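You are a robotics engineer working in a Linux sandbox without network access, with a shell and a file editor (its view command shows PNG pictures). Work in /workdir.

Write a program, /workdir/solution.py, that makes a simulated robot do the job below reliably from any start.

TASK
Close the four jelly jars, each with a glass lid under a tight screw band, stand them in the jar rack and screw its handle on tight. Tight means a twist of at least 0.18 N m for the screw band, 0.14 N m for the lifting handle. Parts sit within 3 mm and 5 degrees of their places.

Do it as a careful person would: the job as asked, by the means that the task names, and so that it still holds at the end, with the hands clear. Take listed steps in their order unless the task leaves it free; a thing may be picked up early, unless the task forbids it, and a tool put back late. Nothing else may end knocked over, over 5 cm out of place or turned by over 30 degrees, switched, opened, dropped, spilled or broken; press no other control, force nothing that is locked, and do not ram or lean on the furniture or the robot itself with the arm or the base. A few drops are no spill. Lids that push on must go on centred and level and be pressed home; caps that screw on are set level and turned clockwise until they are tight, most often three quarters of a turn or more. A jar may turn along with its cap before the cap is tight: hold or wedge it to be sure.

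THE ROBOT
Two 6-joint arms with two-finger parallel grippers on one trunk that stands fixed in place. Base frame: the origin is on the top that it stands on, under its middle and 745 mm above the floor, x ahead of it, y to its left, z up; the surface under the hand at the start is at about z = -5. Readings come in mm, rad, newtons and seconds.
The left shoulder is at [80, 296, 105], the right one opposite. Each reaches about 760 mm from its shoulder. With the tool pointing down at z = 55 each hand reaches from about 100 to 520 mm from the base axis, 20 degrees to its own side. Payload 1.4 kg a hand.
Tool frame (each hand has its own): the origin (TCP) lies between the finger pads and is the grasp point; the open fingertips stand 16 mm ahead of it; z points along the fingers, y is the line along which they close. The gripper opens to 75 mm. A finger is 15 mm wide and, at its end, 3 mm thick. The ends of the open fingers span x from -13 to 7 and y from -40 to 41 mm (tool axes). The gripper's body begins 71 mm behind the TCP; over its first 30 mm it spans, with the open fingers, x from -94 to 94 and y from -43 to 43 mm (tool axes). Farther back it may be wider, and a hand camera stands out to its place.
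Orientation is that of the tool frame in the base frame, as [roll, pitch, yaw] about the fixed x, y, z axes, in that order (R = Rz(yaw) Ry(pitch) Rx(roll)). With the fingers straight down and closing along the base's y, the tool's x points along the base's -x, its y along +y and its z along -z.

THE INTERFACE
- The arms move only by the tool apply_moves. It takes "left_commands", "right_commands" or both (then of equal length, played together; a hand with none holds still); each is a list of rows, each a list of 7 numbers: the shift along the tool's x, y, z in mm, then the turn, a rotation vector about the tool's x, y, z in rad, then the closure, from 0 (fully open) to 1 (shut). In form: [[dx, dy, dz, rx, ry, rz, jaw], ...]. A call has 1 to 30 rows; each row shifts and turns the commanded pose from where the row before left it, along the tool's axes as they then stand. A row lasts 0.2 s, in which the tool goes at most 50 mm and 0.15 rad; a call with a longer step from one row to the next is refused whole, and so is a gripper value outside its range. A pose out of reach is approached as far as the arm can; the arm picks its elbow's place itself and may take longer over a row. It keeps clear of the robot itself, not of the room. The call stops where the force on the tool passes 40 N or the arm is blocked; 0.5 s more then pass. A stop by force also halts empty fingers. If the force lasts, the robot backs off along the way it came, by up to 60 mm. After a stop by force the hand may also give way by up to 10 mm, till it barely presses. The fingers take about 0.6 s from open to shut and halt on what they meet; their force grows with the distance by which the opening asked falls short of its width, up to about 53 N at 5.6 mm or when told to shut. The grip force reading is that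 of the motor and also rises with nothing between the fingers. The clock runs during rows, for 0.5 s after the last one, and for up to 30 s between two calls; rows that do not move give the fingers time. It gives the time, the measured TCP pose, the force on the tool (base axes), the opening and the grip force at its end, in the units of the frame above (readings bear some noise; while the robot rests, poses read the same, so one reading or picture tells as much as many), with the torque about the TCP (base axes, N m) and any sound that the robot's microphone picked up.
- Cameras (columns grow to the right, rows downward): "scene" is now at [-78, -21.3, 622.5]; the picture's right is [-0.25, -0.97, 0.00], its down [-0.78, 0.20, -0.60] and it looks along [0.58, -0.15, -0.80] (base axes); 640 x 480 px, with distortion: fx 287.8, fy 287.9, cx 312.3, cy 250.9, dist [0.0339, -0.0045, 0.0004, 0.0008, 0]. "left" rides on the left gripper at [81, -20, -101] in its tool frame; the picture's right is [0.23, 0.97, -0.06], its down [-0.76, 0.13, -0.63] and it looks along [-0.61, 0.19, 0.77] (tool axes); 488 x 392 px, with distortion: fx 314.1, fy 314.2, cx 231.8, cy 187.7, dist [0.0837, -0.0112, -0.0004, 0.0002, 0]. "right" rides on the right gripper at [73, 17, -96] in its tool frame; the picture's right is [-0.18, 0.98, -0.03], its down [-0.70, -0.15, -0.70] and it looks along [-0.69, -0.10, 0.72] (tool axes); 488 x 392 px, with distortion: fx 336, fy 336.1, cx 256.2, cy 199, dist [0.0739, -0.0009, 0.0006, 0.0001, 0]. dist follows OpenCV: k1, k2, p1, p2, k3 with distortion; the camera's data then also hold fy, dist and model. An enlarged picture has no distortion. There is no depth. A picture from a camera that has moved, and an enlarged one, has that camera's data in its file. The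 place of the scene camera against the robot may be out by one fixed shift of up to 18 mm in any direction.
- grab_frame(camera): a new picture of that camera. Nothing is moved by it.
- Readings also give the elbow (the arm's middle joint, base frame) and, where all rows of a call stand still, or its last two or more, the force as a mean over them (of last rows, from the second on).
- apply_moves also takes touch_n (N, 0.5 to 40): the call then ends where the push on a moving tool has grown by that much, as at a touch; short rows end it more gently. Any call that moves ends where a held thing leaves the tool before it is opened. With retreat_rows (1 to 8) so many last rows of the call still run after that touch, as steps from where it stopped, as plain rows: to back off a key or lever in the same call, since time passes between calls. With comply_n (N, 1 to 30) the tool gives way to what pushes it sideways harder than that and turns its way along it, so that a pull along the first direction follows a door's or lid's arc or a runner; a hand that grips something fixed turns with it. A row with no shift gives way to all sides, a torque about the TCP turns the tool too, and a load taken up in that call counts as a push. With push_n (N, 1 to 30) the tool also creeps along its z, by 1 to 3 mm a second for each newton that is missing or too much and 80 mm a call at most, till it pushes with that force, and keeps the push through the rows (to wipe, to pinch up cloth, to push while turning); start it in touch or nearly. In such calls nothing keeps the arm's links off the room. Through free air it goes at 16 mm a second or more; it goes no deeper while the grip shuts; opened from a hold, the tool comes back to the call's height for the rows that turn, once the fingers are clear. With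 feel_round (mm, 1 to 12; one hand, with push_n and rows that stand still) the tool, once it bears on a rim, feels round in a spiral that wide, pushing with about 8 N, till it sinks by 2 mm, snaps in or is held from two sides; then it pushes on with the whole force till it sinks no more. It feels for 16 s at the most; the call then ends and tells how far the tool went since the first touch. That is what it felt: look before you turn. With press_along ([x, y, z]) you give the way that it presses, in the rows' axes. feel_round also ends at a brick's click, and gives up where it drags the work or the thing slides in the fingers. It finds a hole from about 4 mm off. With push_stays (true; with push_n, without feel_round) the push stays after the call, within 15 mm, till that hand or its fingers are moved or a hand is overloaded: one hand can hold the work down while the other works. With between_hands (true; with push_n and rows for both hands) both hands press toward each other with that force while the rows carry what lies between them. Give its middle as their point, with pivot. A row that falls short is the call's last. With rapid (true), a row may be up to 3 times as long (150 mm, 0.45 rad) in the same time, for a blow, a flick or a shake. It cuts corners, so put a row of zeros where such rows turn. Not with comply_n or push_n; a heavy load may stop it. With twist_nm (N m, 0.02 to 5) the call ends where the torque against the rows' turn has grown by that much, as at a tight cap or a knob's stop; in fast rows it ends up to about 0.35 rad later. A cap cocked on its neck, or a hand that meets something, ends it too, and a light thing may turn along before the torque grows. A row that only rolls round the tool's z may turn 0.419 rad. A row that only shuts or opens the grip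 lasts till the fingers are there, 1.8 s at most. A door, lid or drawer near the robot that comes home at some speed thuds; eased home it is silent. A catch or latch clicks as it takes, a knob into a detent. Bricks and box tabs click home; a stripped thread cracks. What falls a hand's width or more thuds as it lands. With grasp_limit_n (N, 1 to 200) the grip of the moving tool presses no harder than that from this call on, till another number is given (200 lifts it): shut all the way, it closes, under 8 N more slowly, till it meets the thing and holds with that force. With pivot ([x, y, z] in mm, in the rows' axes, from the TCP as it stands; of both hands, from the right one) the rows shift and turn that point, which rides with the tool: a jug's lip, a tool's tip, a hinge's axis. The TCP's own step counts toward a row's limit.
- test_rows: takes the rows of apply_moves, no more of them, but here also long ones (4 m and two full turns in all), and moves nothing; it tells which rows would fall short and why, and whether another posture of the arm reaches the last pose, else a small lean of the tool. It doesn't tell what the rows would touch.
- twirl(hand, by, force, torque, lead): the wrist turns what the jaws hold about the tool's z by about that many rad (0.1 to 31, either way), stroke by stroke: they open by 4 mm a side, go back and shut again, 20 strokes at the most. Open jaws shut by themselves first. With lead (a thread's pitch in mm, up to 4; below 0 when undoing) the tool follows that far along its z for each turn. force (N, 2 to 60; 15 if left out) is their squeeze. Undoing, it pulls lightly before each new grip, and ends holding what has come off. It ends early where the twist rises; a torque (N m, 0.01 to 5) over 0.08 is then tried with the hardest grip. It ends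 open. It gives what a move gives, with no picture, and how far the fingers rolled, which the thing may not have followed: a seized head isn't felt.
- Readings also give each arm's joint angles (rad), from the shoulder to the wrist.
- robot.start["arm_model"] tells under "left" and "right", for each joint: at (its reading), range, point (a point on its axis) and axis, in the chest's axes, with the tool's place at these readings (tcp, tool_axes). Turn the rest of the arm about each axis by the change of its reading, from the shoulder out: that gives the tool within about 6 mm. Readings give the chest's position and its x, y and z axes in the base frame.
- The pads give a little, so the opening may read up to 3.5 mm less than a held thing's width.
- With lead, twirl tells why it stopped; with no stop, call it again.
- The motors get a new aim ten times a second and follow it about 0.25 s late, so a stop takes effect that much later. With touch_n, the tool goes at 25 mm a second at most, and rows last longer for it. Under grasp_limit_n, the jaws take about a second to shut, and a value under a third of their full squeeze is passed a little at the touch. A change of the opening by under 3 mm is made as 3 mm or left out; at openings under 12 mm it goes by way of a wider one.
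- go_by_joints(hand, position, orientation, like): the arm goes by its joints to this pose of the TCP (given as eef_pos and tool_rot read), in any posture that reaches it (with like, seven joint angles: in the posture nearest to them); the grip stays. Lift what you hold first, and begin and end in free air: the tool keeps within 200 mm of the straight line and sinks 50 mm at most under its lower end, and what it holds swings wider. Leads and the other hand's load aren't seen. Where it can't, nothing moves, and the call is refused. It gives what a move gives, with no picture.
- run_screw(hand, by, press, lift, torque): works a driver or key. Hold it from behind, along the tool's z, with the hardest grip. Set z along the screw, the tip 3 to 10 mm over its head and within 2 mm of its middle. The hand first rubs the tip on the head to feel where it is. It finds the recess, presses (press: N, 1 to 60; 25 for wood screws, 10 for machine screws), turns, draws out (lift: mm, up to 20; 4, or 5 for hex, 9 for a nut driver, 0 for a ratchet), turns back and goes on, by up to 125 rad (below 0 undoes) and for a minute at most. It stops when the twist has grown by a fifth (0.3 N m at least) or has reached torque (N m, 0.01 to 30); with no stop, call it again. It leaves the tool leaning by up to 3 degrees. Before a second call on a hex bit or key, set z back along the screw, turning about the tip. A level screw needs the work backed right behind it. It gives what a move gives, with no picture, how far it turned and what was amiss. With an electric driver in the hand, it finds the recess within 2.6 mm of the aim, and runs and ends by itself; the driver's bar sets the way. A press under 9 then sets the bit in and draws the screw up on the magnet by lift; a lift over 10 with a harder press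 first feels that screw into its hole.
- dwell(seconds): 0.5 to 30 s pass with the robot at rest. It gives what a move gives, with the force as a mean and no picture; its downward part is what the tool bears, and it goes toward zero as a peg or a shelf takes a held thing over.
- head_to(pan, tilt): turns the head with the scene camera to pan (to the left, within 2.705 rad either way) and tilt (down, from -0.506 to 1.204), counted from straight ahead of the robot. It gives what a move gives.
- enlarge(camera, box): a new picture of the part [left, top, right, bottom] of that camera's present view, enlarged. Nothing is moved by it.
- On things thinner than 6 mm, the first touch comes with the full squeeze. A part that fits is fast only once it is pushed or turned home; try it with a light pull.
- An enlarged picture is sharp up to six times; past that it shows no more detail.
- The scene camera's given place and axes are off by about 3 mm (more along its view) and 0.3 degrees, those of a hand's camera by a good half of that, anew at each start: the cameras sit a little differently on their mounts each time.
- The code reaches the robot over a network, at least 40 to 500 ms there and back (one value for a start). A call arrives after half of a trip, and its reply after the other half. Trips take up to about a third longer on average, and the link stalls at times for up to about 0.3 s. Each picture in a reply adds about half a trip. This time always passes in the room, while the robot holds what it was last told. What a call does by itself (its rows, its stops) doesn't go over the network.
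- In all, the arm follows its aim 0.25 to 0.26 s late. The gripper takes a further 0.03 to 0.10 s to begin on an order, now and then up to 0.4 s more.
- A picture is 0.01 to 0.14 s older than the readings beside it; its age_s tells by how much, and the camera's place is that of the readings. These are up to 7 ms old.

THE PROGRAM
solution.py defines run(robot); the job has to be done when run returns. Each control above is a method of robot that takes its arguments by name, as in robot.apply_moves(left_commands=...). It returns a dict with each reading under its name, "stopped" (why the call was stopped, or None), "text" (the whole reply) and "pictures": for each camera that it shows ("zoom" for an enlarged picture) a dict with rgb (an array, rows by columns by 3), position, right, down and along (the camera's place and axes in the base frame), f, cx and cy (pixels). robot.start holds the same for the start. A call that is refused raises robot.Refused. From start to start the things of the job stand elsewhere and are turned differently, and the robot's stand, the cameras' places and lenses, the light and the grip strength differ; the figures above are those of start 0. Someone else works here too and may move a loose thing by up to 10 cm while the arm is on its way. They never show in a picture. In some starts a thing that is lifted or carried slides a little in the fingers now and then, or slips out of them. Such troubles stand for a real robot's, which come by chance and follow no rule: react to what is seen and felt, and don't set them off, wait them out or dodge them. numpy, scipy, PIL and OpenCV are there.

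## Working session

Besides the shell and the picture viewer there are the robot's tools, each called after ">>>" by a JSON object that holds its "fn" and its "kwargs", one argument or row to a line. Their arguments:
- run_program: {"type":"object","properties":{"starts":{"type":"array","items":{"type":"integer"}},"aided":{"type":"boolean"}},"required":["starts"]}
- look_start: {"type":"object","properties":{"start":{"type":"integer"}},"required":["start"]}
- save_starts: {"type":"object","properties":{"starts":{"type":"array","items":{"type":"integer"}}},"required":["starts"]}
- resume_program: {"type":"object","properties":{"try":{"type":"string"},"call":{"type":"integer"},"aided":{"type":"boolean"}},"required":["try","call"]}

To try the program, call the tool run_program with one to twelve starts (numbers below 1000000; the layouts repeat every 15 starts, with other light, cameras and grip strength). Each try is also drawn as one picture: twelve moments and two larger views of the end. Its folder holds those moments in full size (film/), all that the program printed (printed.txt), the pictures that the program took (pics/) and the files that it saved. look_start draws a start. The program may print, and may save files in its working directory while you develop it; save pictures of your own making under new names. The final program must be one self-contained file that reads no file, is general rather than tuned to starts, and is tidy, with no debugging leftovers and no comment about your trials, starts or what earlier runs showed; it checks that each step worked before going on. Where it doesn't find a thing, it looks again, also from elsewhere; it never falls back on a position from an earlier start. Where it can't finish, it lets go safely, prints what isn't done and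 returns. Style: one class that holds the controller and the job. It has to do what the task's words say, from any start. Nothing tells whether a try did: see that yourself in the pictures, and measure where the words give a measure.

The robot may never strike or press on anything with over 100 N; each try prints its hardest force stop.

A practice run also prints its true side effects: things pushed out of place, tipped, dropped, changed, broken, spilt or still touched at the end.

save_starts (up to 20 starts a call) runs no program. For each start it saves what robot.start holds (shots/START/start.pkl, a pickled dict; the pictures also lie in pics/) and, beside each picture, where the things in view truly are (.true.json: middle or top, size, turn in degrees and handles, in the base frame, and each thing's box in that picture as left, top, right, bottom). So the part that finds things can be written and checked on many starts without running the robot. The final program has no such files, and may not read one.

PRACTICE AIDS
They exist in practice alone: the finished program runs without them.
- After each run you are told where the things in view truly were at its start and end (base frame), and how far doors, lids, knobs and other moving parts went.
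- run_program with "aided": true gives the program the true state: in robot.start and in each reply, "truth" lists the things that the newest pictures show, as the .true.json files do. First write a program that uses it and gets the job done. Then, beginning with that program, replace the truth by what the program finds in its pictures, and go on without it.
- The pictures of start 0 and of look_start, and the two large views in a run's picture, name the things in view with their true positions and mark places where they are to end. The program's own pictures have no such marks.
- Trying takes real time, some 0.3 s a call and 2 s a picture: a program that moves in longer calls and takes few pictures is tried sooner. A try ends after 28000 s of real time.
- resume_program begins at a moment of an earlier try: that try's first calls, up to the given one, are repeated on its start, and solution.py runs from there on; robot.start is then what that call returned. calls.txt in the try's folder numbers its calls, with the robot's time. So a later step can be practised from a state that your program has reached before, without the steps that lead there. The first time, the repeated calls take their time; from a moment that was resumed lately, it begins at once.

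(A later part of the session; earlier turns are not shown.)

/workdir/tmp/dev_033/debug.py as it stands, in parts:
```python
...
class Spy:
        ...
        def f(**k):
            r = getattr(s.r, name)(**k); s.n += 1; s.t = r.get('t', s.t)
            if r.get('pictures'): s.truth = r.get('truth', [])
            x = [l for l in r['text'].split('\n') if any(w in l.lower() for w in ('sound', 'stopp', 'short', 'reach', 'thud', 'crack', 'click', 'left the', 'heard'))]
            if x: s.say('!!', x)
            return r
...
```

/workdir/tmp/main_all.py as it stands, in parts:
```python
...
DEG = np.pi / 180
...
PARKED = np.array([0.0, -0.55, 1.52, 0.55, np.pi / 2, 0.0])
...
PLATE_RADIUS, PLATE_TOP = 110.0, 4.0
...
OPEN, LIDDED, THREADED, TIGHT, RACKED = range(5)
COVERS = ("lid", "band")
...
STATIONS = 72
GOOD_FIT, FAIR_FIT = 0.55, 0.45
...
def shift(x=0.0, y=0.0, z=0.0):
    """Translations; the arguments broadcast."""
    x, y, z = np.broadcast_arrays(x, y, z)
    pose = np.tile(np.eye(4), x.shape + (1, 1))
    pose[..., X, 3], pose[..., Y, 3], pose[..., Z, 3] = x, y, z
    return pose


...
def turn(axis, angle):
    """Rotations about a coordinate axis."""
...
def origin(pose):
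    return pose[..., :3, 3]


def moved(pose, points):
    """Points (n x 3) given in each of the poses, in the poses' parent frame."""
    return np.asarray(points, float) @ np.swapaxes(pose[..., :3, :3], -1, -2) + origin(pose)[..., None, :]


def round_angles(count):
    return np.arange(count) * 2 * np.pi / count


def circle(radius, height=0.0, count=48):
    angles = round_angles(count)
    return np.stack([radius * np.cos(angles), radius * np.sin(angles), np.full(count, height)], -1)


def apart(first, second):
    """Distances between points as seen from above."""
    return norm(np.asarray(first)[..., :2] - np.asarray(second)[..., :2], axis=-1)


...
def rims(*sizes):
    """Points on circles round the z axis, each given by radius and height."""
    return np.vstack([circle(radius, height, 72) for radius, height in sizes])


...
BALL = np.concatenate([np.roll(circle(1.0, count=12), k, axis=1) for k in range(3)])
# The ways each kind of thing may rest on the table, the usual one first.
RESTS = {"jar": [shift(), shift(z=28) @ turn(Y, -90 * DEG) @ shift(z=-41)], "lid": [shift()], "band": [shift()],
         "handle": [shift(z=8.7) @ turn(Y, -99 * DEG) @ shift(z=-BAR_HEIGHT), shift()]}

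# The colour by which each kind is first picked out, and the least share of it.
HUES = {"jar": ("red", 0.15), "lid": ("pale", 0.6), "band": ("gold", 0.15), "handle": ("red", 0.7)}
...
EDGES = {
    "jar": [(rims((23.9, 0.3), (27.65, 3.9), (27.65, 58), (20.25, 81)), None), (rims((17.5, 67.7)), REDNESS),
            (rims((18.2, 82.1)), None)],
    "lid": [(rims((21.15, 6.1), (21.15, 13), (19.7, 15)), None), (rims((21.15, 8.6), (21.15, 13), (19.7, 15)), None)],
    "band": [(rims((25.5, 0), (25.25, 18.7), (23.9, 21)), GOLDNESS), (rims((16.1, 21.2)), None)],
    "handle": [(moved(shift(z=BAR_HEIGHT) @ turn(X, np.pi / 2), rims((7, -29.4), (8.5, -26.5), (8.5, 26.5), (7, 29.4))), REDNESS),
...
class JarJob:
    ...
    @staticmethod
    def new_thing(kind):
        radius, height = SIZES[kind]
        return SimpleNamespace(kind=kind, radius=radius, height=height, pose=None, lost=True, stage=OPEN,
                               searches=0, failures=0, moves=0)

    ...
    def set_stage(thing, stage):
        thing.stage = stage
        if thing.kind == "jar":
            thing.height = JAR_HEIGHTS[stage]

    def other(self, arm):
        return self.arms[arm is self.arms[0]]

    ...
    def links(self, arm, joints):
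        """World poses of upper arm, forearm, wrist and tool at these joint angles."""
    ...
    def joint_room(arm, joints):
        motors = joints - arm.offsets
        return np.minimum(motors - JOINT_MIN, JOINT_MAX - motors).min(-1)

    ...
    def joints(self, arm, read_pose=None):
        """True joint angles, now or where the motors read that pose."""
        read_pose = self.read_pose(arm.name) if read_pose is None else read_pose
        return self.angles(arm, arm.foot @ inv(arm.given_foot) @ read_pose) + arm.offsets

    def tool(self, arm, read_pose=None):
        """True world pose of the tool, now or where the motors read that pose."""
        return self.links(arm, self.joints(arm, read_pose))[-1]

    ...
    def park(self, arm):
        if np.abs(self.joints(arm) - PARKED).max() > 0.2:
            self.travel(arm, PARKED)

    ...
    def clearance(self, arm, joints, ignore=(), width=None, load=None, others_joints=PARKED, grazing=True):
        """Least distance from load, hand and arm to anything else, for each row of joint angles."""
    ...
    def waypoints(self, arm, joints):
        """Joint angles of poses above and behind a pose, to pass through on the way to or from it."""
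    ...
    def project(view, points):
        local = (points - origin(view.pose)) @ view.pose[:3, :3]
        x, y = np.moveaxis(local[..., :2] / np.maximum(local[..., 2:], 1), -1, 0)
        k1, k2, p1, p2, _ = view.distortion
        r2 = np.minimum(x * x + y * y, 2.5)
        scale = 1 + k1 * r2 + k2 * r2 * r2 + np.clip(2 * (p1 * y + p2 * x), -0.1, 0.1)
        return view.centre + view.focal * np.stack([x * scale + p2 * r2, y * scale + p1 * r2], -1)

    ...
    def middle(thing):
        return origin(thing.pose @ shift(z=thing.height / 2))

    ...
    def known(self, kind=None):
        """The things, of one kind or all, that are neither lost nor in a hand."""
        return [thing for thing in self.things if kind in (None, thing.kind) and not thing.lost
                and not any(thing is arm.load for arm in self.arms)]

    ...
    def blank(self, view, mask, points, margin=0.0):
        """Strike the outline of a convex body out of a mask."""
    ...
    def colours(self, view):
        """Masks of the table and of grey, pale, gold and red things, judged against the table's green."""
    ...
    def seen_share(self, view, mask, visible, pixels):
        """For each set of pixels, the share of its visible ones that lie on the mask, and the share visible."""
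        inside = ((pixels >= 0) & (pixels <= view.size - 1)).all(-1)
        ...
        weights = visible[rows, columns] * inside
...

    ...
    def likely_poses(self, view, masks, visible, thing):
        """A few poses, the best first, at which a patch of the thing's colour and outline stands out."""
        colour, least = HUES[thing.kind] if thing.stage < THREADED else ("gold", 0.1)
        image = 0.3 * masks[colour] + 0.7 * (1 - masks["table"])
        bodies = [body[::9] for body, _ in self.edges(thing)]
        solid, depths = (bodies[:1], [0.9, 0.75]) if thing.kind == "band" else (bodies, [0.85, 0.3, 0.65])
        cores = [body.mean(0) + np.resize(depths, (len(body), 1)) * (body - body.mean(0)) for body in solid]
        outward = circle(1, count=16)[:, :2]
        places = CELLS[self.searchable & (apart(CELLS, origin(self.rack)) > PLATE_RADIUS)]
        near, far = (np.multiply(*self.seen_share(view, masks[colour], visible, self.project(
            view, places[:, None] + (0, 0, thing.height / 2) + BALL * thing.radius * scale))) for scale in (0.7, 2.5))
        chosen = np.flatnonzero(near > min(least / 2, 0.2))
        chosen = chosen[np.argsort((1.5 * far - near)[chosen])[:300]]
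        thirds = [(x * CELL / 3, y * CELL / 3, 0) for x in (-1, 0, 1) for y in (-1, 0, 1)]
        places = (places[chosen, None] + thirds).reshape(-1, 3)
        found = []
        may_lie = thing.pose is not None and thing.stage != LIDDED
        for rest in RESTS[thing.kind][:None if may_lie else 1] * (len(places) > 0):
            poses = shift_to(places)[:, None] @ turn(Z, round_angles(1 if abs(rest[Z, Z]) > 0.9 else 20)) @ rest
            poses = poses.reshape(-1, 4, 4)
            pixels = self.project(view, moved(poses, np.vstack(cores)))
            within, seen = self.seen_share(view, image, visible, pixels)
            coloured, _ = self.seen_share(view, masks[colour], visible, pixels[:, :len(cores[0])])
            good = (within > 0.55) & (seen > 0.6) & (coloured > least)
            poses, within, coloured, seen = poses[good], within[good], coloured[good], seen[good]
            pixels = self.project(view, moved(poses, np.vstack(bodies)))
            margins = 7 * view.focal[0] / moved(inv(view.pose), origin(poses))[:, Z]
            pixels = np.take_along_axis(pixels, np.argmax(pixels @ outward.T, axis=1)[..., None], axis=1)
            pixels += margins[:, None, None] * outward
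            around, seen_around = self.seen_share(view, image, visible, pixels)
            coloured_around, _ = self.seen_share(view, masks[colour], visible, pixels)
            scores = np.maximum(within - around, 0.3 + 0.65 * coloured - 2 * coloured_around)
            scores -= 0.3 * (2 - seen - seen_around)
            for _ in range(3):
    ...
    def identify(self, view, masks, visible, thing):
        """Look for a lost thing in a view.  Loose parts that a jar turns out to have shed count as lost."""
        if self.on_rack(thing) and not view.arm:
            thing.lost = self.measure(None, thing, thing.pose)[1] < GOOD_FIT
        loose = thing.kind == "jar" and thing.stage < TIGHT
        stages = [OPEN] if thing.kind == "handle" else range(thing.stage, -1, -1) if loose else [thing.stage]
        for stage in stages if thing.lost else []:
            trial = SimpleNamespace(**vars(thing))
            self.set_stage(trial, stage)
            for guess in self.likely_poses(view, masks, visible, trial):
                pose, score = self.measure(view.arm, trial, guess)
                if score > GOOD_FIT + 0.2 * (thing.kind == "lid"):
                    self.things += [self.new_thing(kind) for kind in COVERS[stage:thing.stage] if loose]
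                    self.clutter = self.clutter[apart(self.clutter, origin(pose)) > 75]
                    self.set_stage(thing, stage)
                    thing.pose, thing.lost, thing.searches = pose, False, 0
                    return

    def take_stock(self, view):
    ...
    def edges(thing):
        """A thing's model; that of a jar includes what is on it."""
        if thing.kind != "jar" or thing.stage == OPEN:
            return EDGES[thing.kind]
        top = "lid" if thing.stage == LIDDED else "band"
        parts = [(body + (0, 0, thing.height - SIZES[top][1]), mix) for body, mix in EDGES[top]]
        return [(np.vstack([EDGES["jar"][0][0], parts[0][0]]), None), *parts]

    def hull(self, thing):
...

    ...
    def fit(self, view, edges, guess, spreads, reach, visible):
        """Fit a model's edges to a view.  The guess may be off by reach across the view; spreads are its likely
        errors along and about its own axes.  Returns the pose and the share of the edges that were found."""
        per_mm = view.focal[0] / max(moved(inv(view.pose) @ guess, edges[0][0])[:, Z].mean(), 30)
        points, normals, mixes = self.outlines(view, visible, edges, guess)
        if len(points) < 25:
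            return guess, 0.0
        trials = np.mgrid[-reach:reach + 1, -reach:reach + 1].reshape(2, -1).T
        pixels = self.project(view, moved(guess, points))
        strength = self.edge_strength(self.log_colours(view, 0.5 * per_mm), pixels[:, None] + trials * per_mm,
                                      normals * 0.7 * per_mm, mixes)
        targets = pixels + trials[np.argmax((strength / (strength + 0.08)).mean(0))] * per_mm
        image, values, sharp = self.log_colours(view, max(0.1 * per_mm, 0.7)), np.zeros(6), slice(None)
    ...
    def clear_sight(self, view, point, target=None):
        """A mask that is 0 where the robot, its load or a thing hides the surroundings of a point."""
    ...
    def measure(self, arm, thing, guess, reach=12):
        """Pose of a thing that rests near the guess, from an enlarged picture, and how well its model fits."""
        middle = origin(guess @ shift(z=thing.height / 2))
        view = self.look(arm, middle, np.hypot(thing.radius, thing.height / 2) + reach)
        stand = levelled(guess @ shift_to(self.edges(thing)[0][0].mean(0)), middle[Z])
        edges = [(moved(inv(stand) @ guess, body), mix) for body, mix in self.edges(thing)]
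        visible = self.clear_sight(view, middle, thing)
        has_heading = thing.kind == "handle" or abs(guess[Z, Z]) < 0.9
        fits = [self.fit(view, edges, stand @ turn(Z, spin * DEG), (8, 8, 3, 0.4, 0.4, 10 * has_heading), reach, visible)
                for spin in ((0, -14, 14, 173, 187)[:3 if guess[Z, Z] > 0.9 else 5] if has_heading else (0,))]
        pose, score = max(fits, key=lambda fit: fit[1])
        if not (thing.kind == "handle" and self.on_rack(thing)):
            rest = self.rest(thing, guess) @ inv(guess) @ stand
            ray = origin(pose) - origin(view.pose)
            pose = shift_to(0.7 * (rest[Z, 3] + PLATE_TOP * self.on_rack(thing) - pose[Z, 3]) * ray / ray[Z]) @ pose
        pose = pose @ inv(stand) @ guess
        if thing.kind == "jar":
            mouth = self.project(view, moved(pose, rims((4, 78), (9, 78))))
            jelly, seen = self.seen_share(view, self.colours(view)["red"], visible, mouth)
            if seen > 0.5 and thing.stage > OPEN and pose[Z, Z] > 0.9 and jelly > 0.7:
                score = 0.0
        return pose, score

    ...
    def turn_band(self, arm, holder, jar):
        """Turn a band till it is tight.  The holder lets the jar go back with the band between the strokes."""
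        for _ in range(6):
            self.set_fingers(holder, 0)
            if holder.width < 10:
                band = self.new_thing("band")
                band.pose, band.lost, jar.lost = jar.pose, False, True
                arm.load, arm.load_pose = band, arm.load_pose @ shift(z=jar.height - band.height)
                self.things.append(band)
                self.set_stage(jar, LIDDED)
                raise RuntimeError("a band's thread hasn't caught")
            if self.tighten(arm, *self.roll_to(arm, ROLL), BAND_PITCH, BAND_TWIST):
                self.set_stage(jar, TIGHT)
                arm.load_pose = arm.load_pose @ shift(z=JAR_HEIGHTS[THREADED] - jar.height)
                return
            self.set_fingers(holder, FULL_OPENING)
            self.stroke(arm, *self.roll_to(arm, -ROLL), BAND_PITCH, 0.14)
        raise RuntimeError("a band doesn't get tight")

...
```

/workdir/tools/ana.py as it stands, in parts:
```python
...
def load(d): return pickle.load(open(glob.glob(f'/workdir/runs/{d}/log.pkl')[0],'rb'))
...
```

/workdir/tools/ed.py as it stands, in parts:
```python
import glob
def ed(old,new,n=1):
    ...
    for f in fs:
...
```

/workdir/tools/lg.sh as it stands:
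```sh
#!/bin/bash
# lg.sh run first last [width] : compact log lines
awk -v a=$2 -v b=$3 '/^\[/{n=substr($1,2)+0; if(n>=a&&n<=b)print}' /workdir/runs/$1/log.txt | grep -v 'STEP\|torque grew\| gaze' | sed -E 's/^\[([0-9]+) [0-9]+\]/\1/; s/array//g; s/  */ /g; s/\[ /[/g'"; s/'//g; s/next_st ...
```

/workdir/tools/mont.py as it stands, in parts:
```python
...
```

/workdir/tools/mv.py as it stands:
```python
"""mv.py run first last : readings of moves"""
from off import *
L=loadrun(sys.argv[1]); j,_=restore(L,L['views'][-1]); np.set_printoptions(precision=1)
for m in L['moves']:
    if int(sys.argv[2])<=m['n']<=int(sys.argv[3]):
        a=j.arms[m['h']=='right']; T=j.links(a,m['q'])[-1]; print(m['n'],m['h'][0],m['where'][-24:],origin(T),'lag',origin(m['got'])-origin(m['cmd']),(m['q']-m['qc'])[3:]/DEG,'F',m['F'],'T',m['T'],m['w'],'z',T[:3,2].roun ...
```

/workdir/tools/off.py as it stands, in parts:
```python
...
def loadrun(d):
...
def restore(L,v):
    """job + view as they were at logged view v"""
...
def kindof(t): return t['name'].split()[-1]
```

```bash
cd /workdir/tools; cat > ../tmp/dl.py <<'E'
exec(open('off.py').read())
L=loadrun('034_start81')
v=L['views'][-1]; print(v['n'],v['where'])
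j,w=restore(L,v); vars(j).update(copy.deepcopy(L['state']))
for a in j.arms: print(a.name,j.joints(a),origin(j.tool(a)),j.joint_room(a,j.joints(a)),j.clearance(a,j.joints(a)[None],others_joints=j.joints(j.other(a)),grazing=False), a.load)
print([(t.kind,t.lost,t.searches) for t in j.things])
a=j.arms[1]
j.follow=lambda *a:print('ok',[ (l[0],l[-1]) for l in a[1]])
try: j.park(a)
except RuntimeError as e: print(e)
P=np.linspace(j.joints(a),PARKED,15)
print(j.clearance(a,P,grazing=False)); print(origin(j.links(a,P)[-1])); print(len(j.waypoints(a,j.joints(a))))
print(j.clutter[apart(j.clutter,origin(j.tool(a)))<400])
for n in (548,616):
    m=[m for m in L['moves'] if m['n']<=n][-2:]
    for x in m: print(x['n'],x['h'],x['q'],origin(x['got']),x['where'])
E
python ../tmp/dl.py
```

```text
676 next_step/next_step/search
left [ 0.   -0.55  1.51  0.56  1.57 -0.01] [342.69 294.13 487.36] 0.9272136575077367 [80.6] None
right [-1.96  0.12  2.15  1.5   1.11 -0.17] [  96.93 -436.35  101.99] 0.07605120814649546 [30.08] None
[('jar', False, 0), ('jar', False, 0), ('jar', False, 0), ('jar', False, 0), ('handle', False, 0), ('band', False, 0), ('band', False, 0), ('lid', False, 0), ('lid', False, 0), ('lid', True, 0), ('band', True, 0)]
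there is no free way for the right arm
[ 30.08   5.63 -19.57 -31.98 -44.14 -44.41 -39.36 -27.04 -18.58 -16.87  20.53  33.32  58.28  86.16  83.78]
[[  96.93 -436.35  101.99]
 [ 104.19 -453.43   98.27]
 [ 116.41 -472.69   99.46]
 [ 134.6  -492.13  106.05]
 [ 159.03 -509.45  118.37]
 [ 189.18 -522.24  136.53]
 [ 223.7  -528.34  160.47]
 [ 260.52 -526.02  189.92]
 [ 297.01 -514.28  224.43]
 [ 330.21 -492.98  263.39]
 [ 357.15 -462.96  306.03]
 [ 375.1  -426.01  351.44]
 [ 381.94 -384.78  398.64]
 [ 376.37 -342.59  446.57]
 [ 358.11 -303.14  494.12]]
13
[[ 150. -800.   30.  270.]
 [ 150. -760.   30.  270.]
 [ 150. -720.   30.  270.]
 [ 150. -680.   30.  270.]
 [ 150. -640.   30.  270.]
 [ 150. -600.   30.  270.]
 [ 150. -560.   30.  270.]
 [ 160. -540.   30.  270.]
 [ 220. -780.   30.  270.]
 [ 220. -700.   30.  270.]
 [ 220. -620.   30.  270.]
 [ 220. -540.   30.  270.]
 [ 200. -520.   30.  270.]
 [ 240. -490.   30.  270.]
 [ 250. -480.   30.  270.]
 [ 300. -780.   30.  270.]
 [ 300. -700.   30.  270.]
 [ 300. -620.   30.  270.]
 [ 300. -540.   30.  270.]
 [ 280. -450.   30.  270.]
 [ 280. -440.   30.  270.]
 [ 300. -400.   30.  270.]
 [ 320. -370.   30.  270.]
 [ 320. -360.   30.  270.]
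 [ 380. -700.   30.  270.]
 [ 380. -620.   30.  270.]
 [ 380. -540.   30.  270.]
 [ 380. -460.   30.  270.]
 [ 380. -380.   30.  270.]
 [ 360. -330.   30.  270.]
 [ 380. -320.   30.  270.]
 [ 400. -320.   30.  270.]
 [ 460. -540.   30.  270.]
 [ 460. -460.   30.  270.]
 [ 460. -380.   30.  270.]
 [ 440. -320.   30.  270.]]
545 right [-2.06 -0.64  2.04  1.5   1.31  0.85] [  62.7 -449.   193.9] next_step/next_step/search/travel
546 right [-2.09 -0.32  2.19  1.5   1.3   0.83] [  65.4 -439.5  124.9] next_step/next_step/search/travel
614 left [-1.26  0.73  1.19  0.42  1.75 -1.83] [182.8 907.7 117.5] next_step/next_step/search/travel
616 left [ 0.   -0.54  1.52  0.55  1.57 -0.  ] [353.3 296.2 479. ] next_step/next_step/search/park/travel
```

```bash
cd /workdir/tools; cat stock2.py; cat fits.py; grep -h DROP ../runs/034_start*/log.txt | cut -c1-200; grep -c DROP ../runs/034_start*/log.txt; ./lg.sh 034_start81 284 292 220
```

```text
"""replay the survey's head pictures through the present detection code (truth stands in for the fit)"""
from fence import *
for d in sum((sorted(glob.glob('/workdir/runs/'+a)) for a in sys.argv[1].split()),[]):
    d=d.split('/')[-1]; L,J,W=setup(d); T=[]
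    for v in L['views'][:60]:
        if v['name']=='scene' and 'survey' in v['where']:
            for t in v['truth']:
                if kindof(t) in COUNTS and all(apart(t['centre'],x['centre'])>20 for x in T): T.append(t)
    J.things=[J.new_thing(k) for k,c in COUNTS.items() for _ in range(c)]; false=[]
    def measure(arm,t,g):
        m=origin(g@shift(z=t.height/2)); e=min([apart(m,x['centre']) for x in T if kindof(x)==t.kind],default=99)
        if e>30: false.append(t.kind[0])
        return g,float(e<=30)
    J.measure=measure; t0=time.time()
    for w in W[2:]: J.take_stock(w)
    print(d[-2:],len(T),*[f"{kindof(t)}{t['centre'][:2]}" for t in T if not any(apart(J.middle(x),t['centre'])<35 for x in J.known(kindof(t)))],'false',''.join(false),round(time.time()-t0,1),flush=True)
"""fits.py run call[,call..] : draw the best logged fit of those pictures"""
from off import *
def drawfit(L,v,f=None,size=420):
    j,w=restore(L,v); f=f or max(v['fits'],key=lambda f:f['score']); im=bgr(w); vis=np.unpackbits(f['visible'])[:im.shape[0]*im.shape[1]].reshape(im.shape[:2]).astype(np.float32)
    im[vis==0]=im[vis==0]*.6+np.array((70,0,0)); E=[(b.astype(float),m) for b,m in f['edges']]
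    try: dots(j,w,im,moved(f['pose'],j.outlines(w,vis,E,f['pose'])[0]),(0,255,255),2)
    except Exception as e: print(e)
    im=cv2.resize(im,(size,int(size*.8)),interpolation=cv2.INTER_AREA); cv2.putText(im,f"{L['dir'][-9:]} {v['n']} {f['score']:.2f}",(3,14),0,.5,(255,0,255),1); return im
def sheet(ims,cols=3):
    while len(ims)%cols: ims.append(ims[0]*0)
    cv2.imwrite('/workdir/tmp/m.png',np.vstack([np.hstack(ims[i:i+cols]) for i in range(0,len(ims),cols)]))
if __name__=='__main__':
    ims=[]
    for a in sys.argv[1:]:
        d,ns=a.split(':'); L=loadrun(d)
        for v in L['views']:
            if str(v['n']) in ns.split(','): ims.append(drawfit(L,v) if 'fits' in v else cv2.resize(cv2.imread(v['file']),(420,336),interpolation=cv2.INTER_AREA))
    sheet(ims,min(3,len(ims)))
[112 184] DROP lid0 [ 238.7 -416.2   71.1] [('handle', [313.0, 178.0, 9.0], 99)]
[140 225] DROP lid0 [ 197.8 -516.3  142.4] [('handle', [313.0, 178.0, 9.0], 99)]
[192 303] DROP band0 [ 375.8 -547.6   87.8] [('handle', [313.0, 178.0, 9.0], 99)]
[312 552] DROP lid0 [ 367.  -635.3  105. ] [('handle', [313.0, 178.0, 9.0], 99)]
[338 590] DROP lid0 [ 347.3 -626.    94.5] [('handle', [313.0, 178.0, 9.0], 99)]
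[443 812] DROP jar0 [403.8 -94.9 116.5] [('jar', [408.0, -87.0, 44.0], 12), ('handle', [313.0, 178.0, 9.0], 99)]
[123 215] DROP lid0 [183.3 -28.2 191.5] [('handle', [248.0, 547.0, 6.0], 99)]
[328 595] DROP jar2 [254.6 523.3 170.4] [('jar', [165.0, 573.0, 23.0], 91), ('lid', [120.0, 587.0, 20.0], 91), ('band', [120.0, 588.0, 21.0], 91), ('handle', [252.0, 557.0, 6.0], 99)]
[115 188] DROP band0 [189.6 103.1  79.7] [('band', [141.0, 68.0, 5.0], 180), ('handle', [284.0, 442.0, 5.0], 99)]
[147 228] DROP band0 [358.3  -0.7 150.1] [('band', [141.0, 68.0, 5.0], 180), ('band', [378.0, -58.0, 5.0], 180), ('handle', [284.0, 442.0, 5.0], 99)]
[369 640] DROP band0 [301.1 -33.7  97. ] []
[396 674] DROP band0 [136.1  61.7  43.9] [('band', [143.0, 67.0, 5.0], 180), ('handle', [284.0, 442.0, 5.0], 99)]
[485 791] DROP band0 [294.6 -40.5 135.9] []
[110 213] DROP band0 [243.6  15.3  53. ] [('handle', [482.0, 341.0, 2.0], 99)]
[207 419] DROP lid0 [170.8 -82.8  73.6] [('handle', [482.0, 341.0, 2.0], 99)]
[365 734] DROP jar2 [361.5 454.7 197.8] [('jar', [434.0, 444.0, 19.0], 90), ('lid', [477.0, 449.0, 18.0], 90), ('band', [480.0, 449.0, 19.0], 90), ('handle', [482.0, 341.0, 2.0], 99)]
[120 182] DROP lid0 [ 248.1 -560.6  234.4] [('handle', [443.0, -91.0, 9.0], 99)]
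[287 474] DROP band0 [ 355.1 -305.5  139. ] [('handle', [443.0, -91.0, 9.0], 99)]
[313 512] DROP band0 [  19.  -451.8   87.6] [('handle', [443.0, -91.0, 9.0], 99)]
[406 698] DROP band0 [301.  143.6  96.7] []
[434 732] DROP band0 [256.5 169.3  96.7] [('band', [286.0, 143.0, 24.0], 90), ('handle', [443.0, -91.0, 9.0], 99)]
[93 151] DROP jar0 [124.4 453.1  87.9] [('jar', [131.0, 524.0, 18.0], 90), ('handle', [512.0, 405.0, 1.0], 99)]
../runs/034_start79/log.txt:6
../runs/034_start81/log.txt:2
../runs/034_start82/log.txt:5
../runs/034_start83/log.txt:3
../runs/034_start84/log.txt:5
../runs/034_start87/log.txt:1
288 press {} [263.4 620.8 96.5] -> [265. 620.5 78.1] F[0.7 2.2 6.9] T[-0.02, 0.21, 0.01] w50.4 None
289 fit seat [265.7 620.5 96.9] d [-0.2 -0. 0.1] [-0.2 -0.1 0. ] 0.77 jar[264, 626, 37]y-78t0 lid[264, 626, 79]y69t0 band[264, 626, 85]y119t0
289 fit seat [265.9 620.4 96.5] d [-0.1 0.1 0.4] [-0.2 -2. 0. ] 0.98 jar[264, 626, 37]y-78t0 lid[264, 626, 79]y69t0 band[264, 626, 85]y119t0
290 stroke 232 95 False [264.2 618.7 96.3] F[-3.1 -3.7 6.2] T[0.19, -0.2, 0.08] w50.4 Tax 0.09
290 SETBACK a straight move is out of the left arms reach [close_jar, put_band, tighten_band, lift, lift, straight]
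```

```bash
cd /workdir/tools; cat > fallen.py <<'E'
from fits import *
def cases():
    for s in (79,81,82,83,84,87):
        L=loadrun(f'034_start{s}')
        for v in L['views']:
            T=[t for t in v['truth'] if t['tilt']>5 and kindof(t) in('jar','band')]
            T=[t for t in T if kindof(t)=='jar' or not any(kindof(x)=='jar' and apart(x['centre'],t['centre'])<60 for x in T)]
            for t in T:
                if v['point'] is None or apart(v['point'],t['centre'])<40: yield s,L,v,t
if __name__=='__main__':
    for s,L,v,t in cases():
        if v['point'] is not None: print(s,v['n'],v['name'],v['where'].split('/')[-2],kindof(t),t['centre'],t['tilt'],round(t['yaw']),round(apart(v['point'],t['centre'])),round(max([f['score'] for f in v.get('fits',[])],default=0),2),end=' | ')
E
python fallen.py | fold -w 220 | head -40; python mv.py 034_start81 289 291
```

```text
79 230 right check_load jar [239.0, -12.0, 99.0] 25 -68 9 0.87 | 79 401 right check_load jar [278.0, -60.0, 112.0] 22 162 10 0.87 | 79 452 scene identify jar [408.0, -87.0, 44.0] 12 18 7 0.6 | 81 203 left check_load jar 
[247.0, 205.0, 105.0] 23 177 5 0.8 | 81 429 left identify jar [165.0, 573.0, 23.0] 91 74 28 0.34 | 81 431 left identify jar [165.0, 573.0, 23.0] 91 74 37 0.35 | 81 432 left identify jar [165.0, 573.0, 23.0] 91 74 37 0.42
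 | 81 433 left identify jar [165.0, 573.0, 23.0] 91 74 18 0.46 | 81 434 left identify jar [165.0, 573.0, 23.0] 91 74 32 0.38 | 81 435 left identify jar [165.0, 573.0, 23.0] 91 74 23 0.39 | 81 436 left identify jar [165.0
, 573.0, 23.0] 91 74 21 0.29 | 81 444 left identify jar [165.0, 573.0, 23.0] 91 74 14 0.5 | 81 445 left identify jar [165.0, 573.0, 23.0] 91 74 36 0.21 | 81 446 left identify jar [165.0, 573.0, 23.0] 91 74 21 0.51 | 81 4
47 left identify jar [165.0, 573.0, 23.0] 91 74 34 0.29 | 81 448 left identify jar [165.0, 573.0, 23.0] 91 74 22 0.51 | 81 449 left identify jar [165.0, 573.0, 23.0] 91 74 9 0.32 | 81 450 left identify jar [165.0, 573.0,
 23.0] 91 74 8 0.38 | 81 451 left identify jar [165.0, 573.0, 23.0] 91 74 6 0.5 | 81 469 left identify jar [165.0, 573.0, 23.0] 91 74 29 0.49 | 81 470 left identify jar [165.0, 573.0, 23.0] 91 74 7 0.32 | 81 471 left ide
ntify jar [165.0, 573.0, 23.0] 91 74 7 0.32 | 81 472 left identify jar [165.0, 573.0, 23.0] 91 74 13 0.29 | 81 473 left identify jar [165.0, 573.0, 23.0] 91 74 18 0.36 | 81 483 left identify jar [165.0, 573.0, 23.0] 91 7
4 18 0.78 | 81 486 left locate jar [165.0, 573.0, 23.0] 91 74 9 0.5 | 81 488 left identify jar [165.0, 573.0, 23.0] 91 74 14 0.5 | 81 491 left identify jar [165.0, 573.0, 23.0] 91 74 21 0.47 | 81 492 left identify jar [1
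65.0, 573.0, 23.0] 91 74 4 0.49 | 81 493 left identify jar [165.0, 573.0, 23.0] 91 74 5 0.38 | 81 494 left identify jar [165.0, 573.0, 23.0] 91 74 5 0.61 | 82 124 scene identify band [141.0, 68.0, 5.0] 180 171 11 0.67 | 
82 156 scene identify band [378.0, -58.0, 5.0] 180 45 12 0.68 | 82 190 left check_load jar [262.0, 185.0, 114.0] 16 155 9 0.86 | 82 286 left check_load jar [469.0, 266.0, 110.0] 19 87 8 0.85 | 82 360 right locate band [3
78.0, -58.0, 5.0] 180 45 12 0.65 | 82 571 right check_load band [176.0, -118.0, 116.0] 178 -86 12 0.64 | 82 575 right seat band [215.0, -78.0, 97.0] 178 -86 11 0.54 | 82 581 right set_down band [214.0, -201.0, 24.0] 176 
120 14 0.58 | 83 150 left check_load jar [197.0, 123.0, 89.0] 25 99 8 0.76 | 83 277 left check_load jar [251.0, 201.0, 116.0] 18 -132 9 0.82 | 83 375 scene identify jar [434.0, 444.0, 19.0] 90 96 32 0.37 | 83 377 scene i
dentify jar [434.0, 444.0, 19.0] 90 96 39 0.31 | 83 378 scene identify jar [434.0, 444.0, 19.0] 90 96 39 0.46 | 83 379 scene identify jar [434.0, 444.0, 19.0] 90 96 14 0.34 | 83 381 scene identify jar [434.0, 444.0, 19.0
] 90 96 6 0.52 | 83 382 scene identify jar [434.0, 444.0, 19.0] 90 96 8 0.53 | 83 383 scene identify jar [434.0, 444.0, 19.0] 90 96 5 0.32 | 83 384 scene identify jar [434.0, 444.0, 19.0] 90 96 4 0.28 | 83 396 scene iden
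tify jar [434.0, 444.0, 19.0] 90 96 34 0.42 | 83 399 scene identify jar [434.0, 444.0, 19.0] 90 96 33 0.26 | 83 400 scene identify jar [434.0, 444.0, 19.0] 90 96 36 0.42 | 83 401 scene identify jar [434.0, 444.0, 19.0] 9
0 96 11 0.3 | 83 403 scene identify jar [434.0, 444.0, 19.0] 90 96 4 0.47 | 83 404 scene identify jar [434.0, 444.0, 19.0] 90 96 3 0.47 | 83 405 scene identify jar [434.0, 444.0, 19.0] 90 96 6 0.26 | 83 406 scene identif
y jar [434.0, 444.0, 19.0] 90 96 20 0.31 | 83 410 scene identify jar [434.0, 444.0, 19.0] 90 96 32 0.37 | 83 413 scene identify jar [434.0, 444.0, 19.0] 90 96 36 0.5 | 83 416 scene identify jar [434.0, 444.0, 19.0] 90 96
 9 0.49 | 83 417 scene identify jar [434.0, 444.0, 19.0] 90 96 10 0.5 | 83 418 scene identify jar [434.0, 444.0, 19.0] 90 96 24 0.23 | 83 419 scene identify jar [434.0, 444.0, 19.0] 90 96 6 0.25 | 83 423 scene identify j
ar [434.0, 444.0, 19.0] 90 96 32 0.38 | 83 426 scene identify jar [434.0, 444.0, 19.0] 90 96 36 0.46 | 83 429 scene identify jar [434.0, 444.0, 19.0] 90 96 9 0.5 | 83 430 scene identify jar [434.0, 444.0, 19.0] 90 96 10 
0.5 | 83 431 scene identify jar [434.0, 444.0, 19.0] 90 96 24 0.24 | 83 432 scene identify jar [434.0, 444.0, 19.0] 90 96 6 0.26 | 83 444 scene identify jar [434.0, 444.0, 19.0] 90 96 30 0.43 | 83 447 scene identify jar 
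[434.0, 444.0, 19.0] 90 96 36 0.31 | 83 448 scene identify jar [434.0, 444.0, 19.0] 90 96 39 0.45 | 83 449 scene identify jar [434.0, 444.0, 19.0] 90 96 11 0.29 | 83 451 scene identify jar [434.0, 444.0, 19.0] 90 96 8 0.
5 | 83 452 scene identify jar [434.0, 444.0, 19.0] 90 96 9 0.5 | 83 453 scene identify jar [434.0, 444.0, 19.0] 90 96 6 0.36 | 83 454 scene identify jar [434.0, 444.0, 19.0] 90 96 4 0.31 | 83 486 left identify jar [434.0
, 444.0, 19.0] 90 96 28 0.45 | 83 487 left identify jar [434.0, 444.0, 19.0] 90 96 24 0.28 | 83 490 left identify jar [434.0, 444.0, 19.0] 90 96 7 0.49 | 83 491 left identify jar [434.0, 444.0, 19.0] 90 96 7 0.41 | 83 49
2 left identify jar [434.0, 444.0, 19.0] 90 96 8 0.52 | 83 493 left identify jar [434.0, 444.0, 19.0] 90 96 16 0.47 | 83 494 left identify jar [434.0, 444.0, 19.0] 90 96 14 0.33 | 83 500 left identify jar [434.0, 444.0, 
19.0] 90 96 28 0.62 | 84 187 right check_load jar [181.0, -64.0, 99.0] 22 -1 6 0.86 | 84 443 scene identify band [286.0, 143.0, 24.0] 90 51 24 0.4 | 84 446 scene identify band [286.0, 143.0, 24.0] 90 51 21 0.44 | 84 449 
scene identify band [286.0, 143.0, 24.0] 90 51 28 0.44 | 84 452 scene identify band [286.0, 143.0, 24.0] 90 51 24 0.42 | 84 455 scene identify band [286.0, 143.0, 24.0] 90 51 24 0.41 | 84 458 scene identify band [286.0, 
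143.0, 24.0] 90 51 21 0.47 | 84 461 scene identify band [286.0, 143.0, 24.0] 90 51 28 0.49 | 84 474 left identify band [286.0, 143.0, 24.0] 90 51 7 0.32 | 84 484 left identify band [286.0, 143.0, 24.0] 90 51 16 0.49 | 84
 524 scene identify band [286.0, 143.0, 24.0] 90 51 24 0.44 | 84 527 scene identify band [286.0, 143.0, 24.0] 90 51 21 0.5 | 84 530 scene identify band [286.0, 143.0, 24.0] 90 51 28 0.45 | 84 533 scene identify band [286
.0, 143.0, 24.0] 90 51 24 0.48 | 84 547 right set_down band [291.0, 203.0, 45.0] 30 -29 8 0.47 | 84 554 right set_down band [160.0, -617.0, 26.0] 42 -120 11 0.68 | 84 560 right set_down band [159.0, -613.0, 27.0] 40 -120
 13 0.65 | 84 566 right set_down band [158.0, -613.0, 28.0] 40 -120 14 0.51 | 84 572 right set_down band [157.0, -611.0, 26.0] 39 -120 15 0.54 | 87 102 scene identify jar [131.0, 524.0, 18.0] 90 -7 7 0.55 | 87 103 scene 
identify jar [131.0, 524.0, 18.0] 90 -7 17 0.35 | 87 104 scene identify jar [131.0, 524.0, 18.0] 90 -7 14 0.33 | 87 105 scene identify jar [131.0, 524.0, 18.0] 90 -7 17 0.38 | 87 114 scene identify jar [131.0, 524.0, 18.
0] 90 -7 6 0.62 | 290 l r/put_band/stroke/stroke [264.2 618.7  96.3] lag [-0.3 -0.7  0. ] [ 0.1 -0.3  0.3] F [-3.1, -3.7, 6.2] T [0.19, -0.2, 0.08] 50.4 z [-0.03, -0.06, -1.0]
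291 r /clear_hands/set_fingers [ 362.9 -304.1  493.7] lag [ 4.9 -0.9 -0.5] [-0.5 -1.3  0.1] F [-0.2, 0.3, -2.1] T [0.02, -0.03, -0.01] 75.0 z [1.0, 0.01, 0.07]
```

```bash
cd /workdir/tools; python fits.py 034_start79:452 034_start81:483,486 034_start82:124,360 034_start83:382,492 034_start84:474 034_start87:114; python - <<'E'
import pickle,numpy as np
L=pickle.load(open('/workdir/runs/034_start81/log.pkl','rb'))
for m in L['moves']:
    if m['n'] in(288,290): print(m['qc'].round(3),m['q'].round(3))
print(L['state']['arms'][0].offsets)
E
```

```text
[-1.115  0.386  1.394  1.356  1.567  1.889] [-1.115  0.381  1.477  1.27   1.56   1.887]
[-1.031  0.724  0.959  1.521  1.587  0.298] [-1.034  0.723  0.962  1.522  1.582  0.304]
[-0.00384095  0.00676637 -0.01326465 -0.01289736  0.00703059 -0.00914462]
```

View /workdir/tmp/m.png

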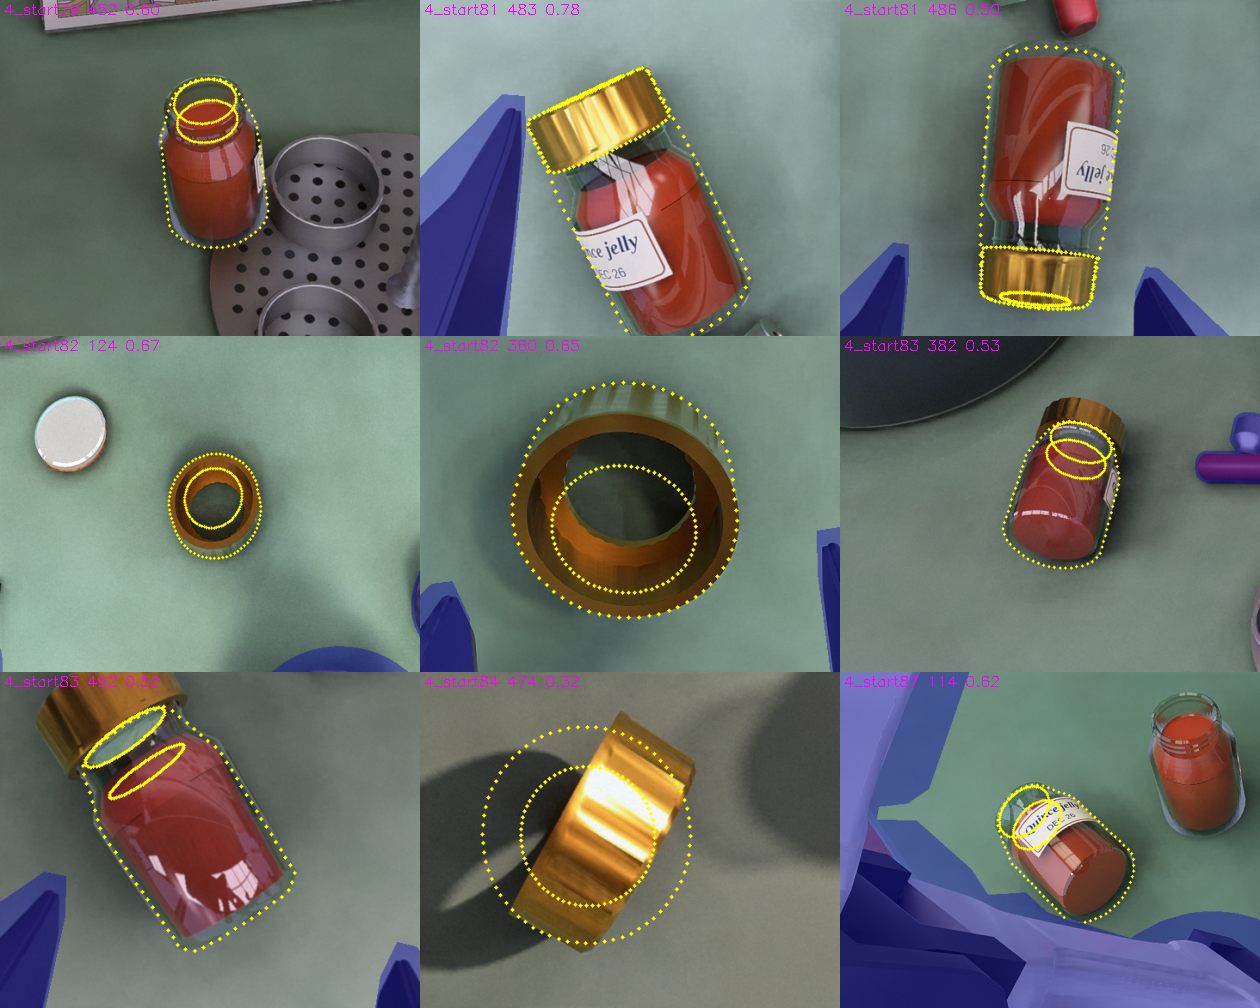

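```bash
cd /workdir; cp -r dev tmp/dev_034; cd tools; python - <<'E'
from ed import *
# models
ed('''"lid": [shift()], "band": [shift()],
''','''"lid": [shift()],
         "band": [shift(), shift(z=25.5) @ turn(Y, -90 * DEG) @ shift(z=-10.5), shift(z=21) @ turn(Y, np.pi)],
''')
ed('''(rims((16.1, 21.2)), None)],''','''(rims((16.1, 21.2)), None),
             (rims((21.7, 0)), None)],''')
ed('''for body, mix in EDGES[top]]''','''for body, mix in EDGES[top][:2]]''')
ed('''circle(radius, height, 72) for''','''circle(radius, height, STATIONS) for''')
ed('''        per_mm = view.focal[0] / max(moved(inv(view.pose) @ guess, edges[0][0])[:, Z].mean(), 30)
''','''        eye, middle = origin(inv(guess) @ view.pose), edges[0][0].mean(0)
        edges = [(body, mix) for body, mix in edges
                 if len(body) > STATIONS or (eye - body.mean(0)) @ (body.mean(0) - middle) > 0]
        per_mm = view.focal[0] / max(moved(inv(view.pose) @ guess, [middle])[0, Z], 30)
''')
ed('''        fits = [self.fit(view, edges, stand @ turn(Z, spin * DEG), (8, 8, 3, 0.4, 0.4, 10 * has_heading), reach, visible)
                for spin in ((0, -14, 14, 173, 187)[:3 if guess[Z, Z] > 0.9 else 5] if has_heading else (0,))]
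''','''        if has_heading:
            turns = turn(Z, np.array([0, -14, 14, 173, 187][:3 if guess[Z, Z] > 0.9 else 5]) * DEG)
        else:
            turns = turn(X, round_angles(2 if thing.kind == "band" else 1))
        fits = [self.fit(view, edges, trial, (8, 8, 3, 0.4, 0.4, 10 * has_heading), reach, visible)
                for trial in stand @ turns]
''')
# seeding
ed('''        colour, least = HUES[thing.kind] if thing.stage < THREADED else ("gold", 0.1)
        image = 0.3 * masks[colour] + 0.7 * (1 - masks["table"])
''','''        (colour, least), banded = HUES[thing.kind], thing.stage >= THREADED
        patches = masks[colour] + banded * masks["gold"]
        image = 0.3 * patches + 0.7 * (1 - masks["table"])
''')
ed('''self.seen_share(view, masks[colour], visible,''','''self.seen_share(view, patches, visible,''',3)
ed('''[:None if may_lie else 1]''','''[:1 + may_lie]''')
ed('''            poses, within, coloured, seen = poses[good], within[good], coloured[good], seen[good]
''','''            if banded:
                gold, _ = self.seen_share(view, masks["gold"], visible, self.project(view, moved(poses, cores[1])))
                good, coloured = good & (gold > 0.2), np.minimum(coloured, 0.3 + gold)
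            poses, within, coloured, seen = poses[good], within[good], coloured[good], seen[good]
''')
ed('''            for guess in self.likely_poses(view, masks, visible, trial):
                pose, score = self.measure(view.arm, trial, guess)
                if score > GOOD_FIT + 0.2 * (thing.kind == "lid"):
                    self.things += [self.new_thing(kind) for kind in COVERS[stage:thing.stage] if loose]
                    self.clutter = self.clutter[apart(self.clutter, origin(pose)) > 75]
                    self.set_stage(thing, stage)
                    thing.pose, thing.lost, thing.searches = pose, False, 0
                    return
''','''            fits = [self.measure(view.arm, trial, guess) for guess in self.likely_poses(view, masks, visible, trial)]
            pose, score = max(fits, key=lambda fit: fit[1], default=(None, 0.0))
            if score > GOOD_FIT + 0.2 * (thing.kind == "lid"):
                self.things += [self.new_thing(kind, pose) for kind in COVERS[stage:thing.stage] if loose]
                self.clutter = self.clutter[apart(self.clutter, origin(pose)) > 75]
                self.set_stage(thing, stage)
                thing.pose, thing.lost, thing.searches = pose, False, 0
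                return
''')
ed('''    def new_thing(kind):
''','''    def new_thing(kind, last_seen=None):
''')
ed('''height=height, pose=None, lost''','''height=height, pose=last_seen, lost''')
ed('''                band = self.new_thing("band")
                band.pose, band.lost, jar.lost = jar.pose, False, True
''','''                band = self.new_thing("band", jar.pose)
                band.lost, jar.lost = False, True
''')
E
cat > ../tmp/fa.py <<'E'
import sys; sys.path.insert(0,'/workdir/tools')
from fallen import *
done=set()
for s,L,v,t in cases():
    if v['point'] is not None or 'play' in v['where'] or 'travel' in v['where'] or t['centre'][2]>60: continue
    j,w=restore(L,v); key=(s,v['name'],tuple(np.round(w.pose[:3,2],1)),tuple(t['centre']))
    if key in done: continue
    done.add(key)
    k=kindof(t); th=j.new_thing(k,shift()); j.set_stage(th,THREADED if s in(81,83) else OPEN)
    j.things=[x for x in j.things if x.pose is None or apart(j.middle(x),t['centre'])>40]
    masks=j.colours(w); vis=j.clear_sight(w,origin(w.pose)*(1,1,0))
    j.blank(w,vis,moved(j.rack,rims((PLATE_RADIUS,0),(PLATE_RADIUS,12))),3)
    for x in j.known(): j.blank(w,vis,moved(x.pose,j.hull(x)),3)
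    sh=j.seen_share(w,vis,vis,j.project(w,np.array(t['centre'])+(0,0,j.scene_lift)+25*BALL))[1]
    if sh<.5: continue
    G=j.likely_poses(w,masks,vis,th); out=[]
    Z_=[x for x in L['views'] if x['point'] is not None and x['name']==v['name'] and np.abs(x['pose']-v['pose']).max()<.5 and apart(x['point'],t['centre'])<30 and x['n']>v['n']]
    for g in G:
        m=origin(g@shift(z=th.height/2)); o=f"e{apart(m,t['centre']):.0f} z{g[2,2]:.0f}"
        if Z_ and apart(m,t['centre'])<50:
            z=restore(L,min(Z_,key=lambda x:apart(x['point'],t['centre'])))[1]; z.arm=w.arm; j.look=lambda *a:z
            p,sc=j.measure(w.arm,th,g); o+=f" ->e{apart(origin(p@shift(z=th.height/2)),t['centre']):.0f} t{np.arccos(p[2,2])/DEG:.0f} h{np.arctan2(p[1,2],p[0,2])/DEG:.0f} {sc:.2f}"
        out.append(o)
    print(s,v['n'],v['name'],k,t['tilt'],f'{sh:.1f}',out,flush=True)
E
python ../tmp/fa.py
```

```text
79 448 scene jar 12 0.6 ['e10 z0', 'e18 z0', 'e13 z1', 'e21 z0']
79 451 scene jar 12 0.6 ['e7 z0 ->e6 t90 h-1 0.57', 'e18 z1 ->e14 t0 h46 0.49', 'e7 z0 ->e13 t90 h-9 0.54', 'e19 z0 ->e19 t90 h-47 0.35']
79 454 scene jar 12 0.6 ['e22 z1', 'e22 z0', 'e14 z0', 'e21 z0']
79 456 scene jar 12 0.6 ['e16 z0', 'e1 z0', 'e16 z1', 'e13 z0']
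81 333 scene jar 91 1.0 ['e24 z0', 'e16 z0', 'e45 z0', 'e60 z1']
81 336 scene jar 91 1.0 ['e24 z0', 'e19 z0', 'e40 z0', 'e64 z1']
81 362 scene jar 91 1.0 ['e17 z0', 'e45 z0', 'e25 z0', 'e72 z1']
81 427 left jar 91 0.6 ['e13 z0 ->e10 t90 h163 0.83', 'e17 z0 ->e8 t90 h172 0.42', 'e44 z0 ->e50 t90 h87 0.26', 'e52 z1']
81 443 left jar 91 1.0 ['e7 z0 ->e7 t90 h162 0.70', 'e11 z0 ->e7 t90 h162 0.72', 'e21 z0 ->e9 t90 h160 0.53', 'e40 z1 ->e32 t0 h-122 0.27']
81 468 left jar 91 1.0 ['e26 z0 ->e35 t90 h71 0.37']
81 482 left jar 91 1.0 ['e7 z0 ->e9 t91 h162 0.77', 'e15 z0 ->e24 t90 h-160 0.33', 'e16 z0 ->e9 t91 h162 0.79', 'e46 z1 ->e42 t0 h128 0.24']
81 534 left jar 91 1.0 ['e24 z0', 'e1 z0', 'e51 z0', 'e56 z1']
82 120 scene band 180 1.0 ['e11 z1', 'e11 z0', 'e14 z0', 'e12 z0']
82 123 scene band 180 1.0 ['e11 z1 ->e9 t180 h152 0.76', 'e11 z0 ->e14 t90 h-68 0.48', 'e14 z0 ->e17 t90 h87 0.40', 'e19 z0 ->e23 t90 h-128 0.43']
82 126 scene band 180 1.0 ['e8 z1', 'e18 z0', 'e26 z0', 'e23 z0']
82 128 scene band 180 1.0 ['e8 z1', 'e11 z0', 'e16 z0', 'e9 z0']
82 152 scene band 180 0.9 ['e25 z0', 'e12 z1', 'e26 z0', 'e35 z0']
82 155 scene band 180 1.0 ['e21 z0 ->e20 t90 h-160 0.53', 'e12 z1 ->e15 t179 h1 0.85', 'e28 z0 ->e25 t90 h52 0.50', 'e28 z0 ->e23 t90 h-81 0.48']
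82 158 scene band 180 1.0 ['e21 z0', 'e15 z1', 'e19 z0', 'e33 z0']
82 160 scene band 180 1.0 ['e28 z0', 'e11 z1', 'e29 z0', 'e12 z0']
82 237 left band 180 1.0 ['e12 z0', 'e8 z1', 'e13 z0', 'e16 z0']
82 263 left band 180 0.6 ['e30 z0', 'e40 z0', 'e14 z1', 'e54 z0']
82 335 left band 180 1.0 ['e5 z1', 'e13 z0', 'e17 z0', 'e22 z0']
82 343 left band 180 1.0 ['e9 z1', 'e2 z0', 'e9 z0', 'e10 z0']
82 361 right band 180 1.0 ['e8 z1', 'e17 z0', 'e19 z0', 'e26 z0']
83 370 scene jar 90 1.0 ['e18 z0', 'e18 z0', 'e41 z1', 'e27 z0']
83 373 scene jar 90 1.0 ['e15 z0 ->e14 t90 h1 0.43', 'e21 z0 ->e15 t90 h-19 0.30', 'e21 z0 ->e14 t90 h6 0.68', 'e41 z1 ->e48 t0 h-43 0.31']
83 395 scene jar 90 1.0 ['e17 z0 ->e15 t90 h2 0.48', 'e39 z1 ->e38 t0 h-95 0.00', 'e25 z0 ->e29 t90 h-37 0.28', 'e28 z0 ->e21 t90 h22 0.39']
83 485 left jar 90 1.0 ['e21 z0 ->e18 t90 h8 0.52', 'e22 z0 ->e17 t90 h-2 0.33', 'e19 z0 ->e21 t90 h19 0.34', 'e26 z1 ->e27 t0 h57 0.27']
83 498 left jar 90 1.0 ['e18 z0 ->e18 t90 h5 0.68', 'e18 z0 ->e18 t90 h5 0.67', 'e22 z0 ->e27 t90 h-120 0.23', 'e43 z1 ->e45 t0 h-17 0.31']
84 439 scene band 90 1.0 ['e7 z0', 'e14 z0', 'e24 z1', 'e864 z0']
84 442 scene band 90 1.0 ['e14 z0 ->e5 t90 h109 0.52', 'e5 z0 ->e5 t90 h141 0.98', 'e24 z1 ->e16 t0 h48 0.40', 'e19 z0 ->e10 t90 h-138 0.51']
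84 445 scene band 90 1.0 ['e4 z0 ->e4 t90 h141 0.98', 'e21 z1 ->e16 t0 h-28 0.44', 'e911 z0', 'e891 z0']
84 448 scene band 90 1.0 ['e11 z0 ->e8 t90 h-87 0.49', 'e28 z1 ->e19 t0 h138 0.44', 'e8 z0 ->e8 t90 h-90 0.44', 'e24 z0 ->e17 t90 h20 0.49']
84 473 left band 90 1.0 ['e5 z0 ->e7 t90 h141 0.99', 'e7 z1 ->e8 t0 h-132 0.32', 'e7 z0 ->e7 t90 h-39 0.94']
84 483 left band 90 1.0 ['e7 z0 ->e7 t90 h-41 0.65', 'e16 z1 ->e15 t0 h-117 0.49', 'e14 z0 ->e11 t90 h-145 0.49', 'e12 z0 ->e6 t90 h-56 0.51']
87 98 scene jar 90 1.0 ['e12 z0', 'e985 z0', 'e11 z0', 'e18 z1']
87 101 scene jar 90 1.0 ['e7 z0 ->e5 t90 h83 0.85', 'e17 z0 ->e20 t90 h78 0.57', 'e14 z0 ->e15 t90 h62 0.36', 'e17 z1 ->e29 t0 h78 0.35']
87 113 scene jar 90 1.0 ['e6 z0 ->e7 t90 h83 0.76', 'e21 z0 ->e19 t90 h83 0.58', 'e13 z0 ->e5 t90 h77 0.58', 'e17 z1 ->e26 t0 h64 0.36']
```

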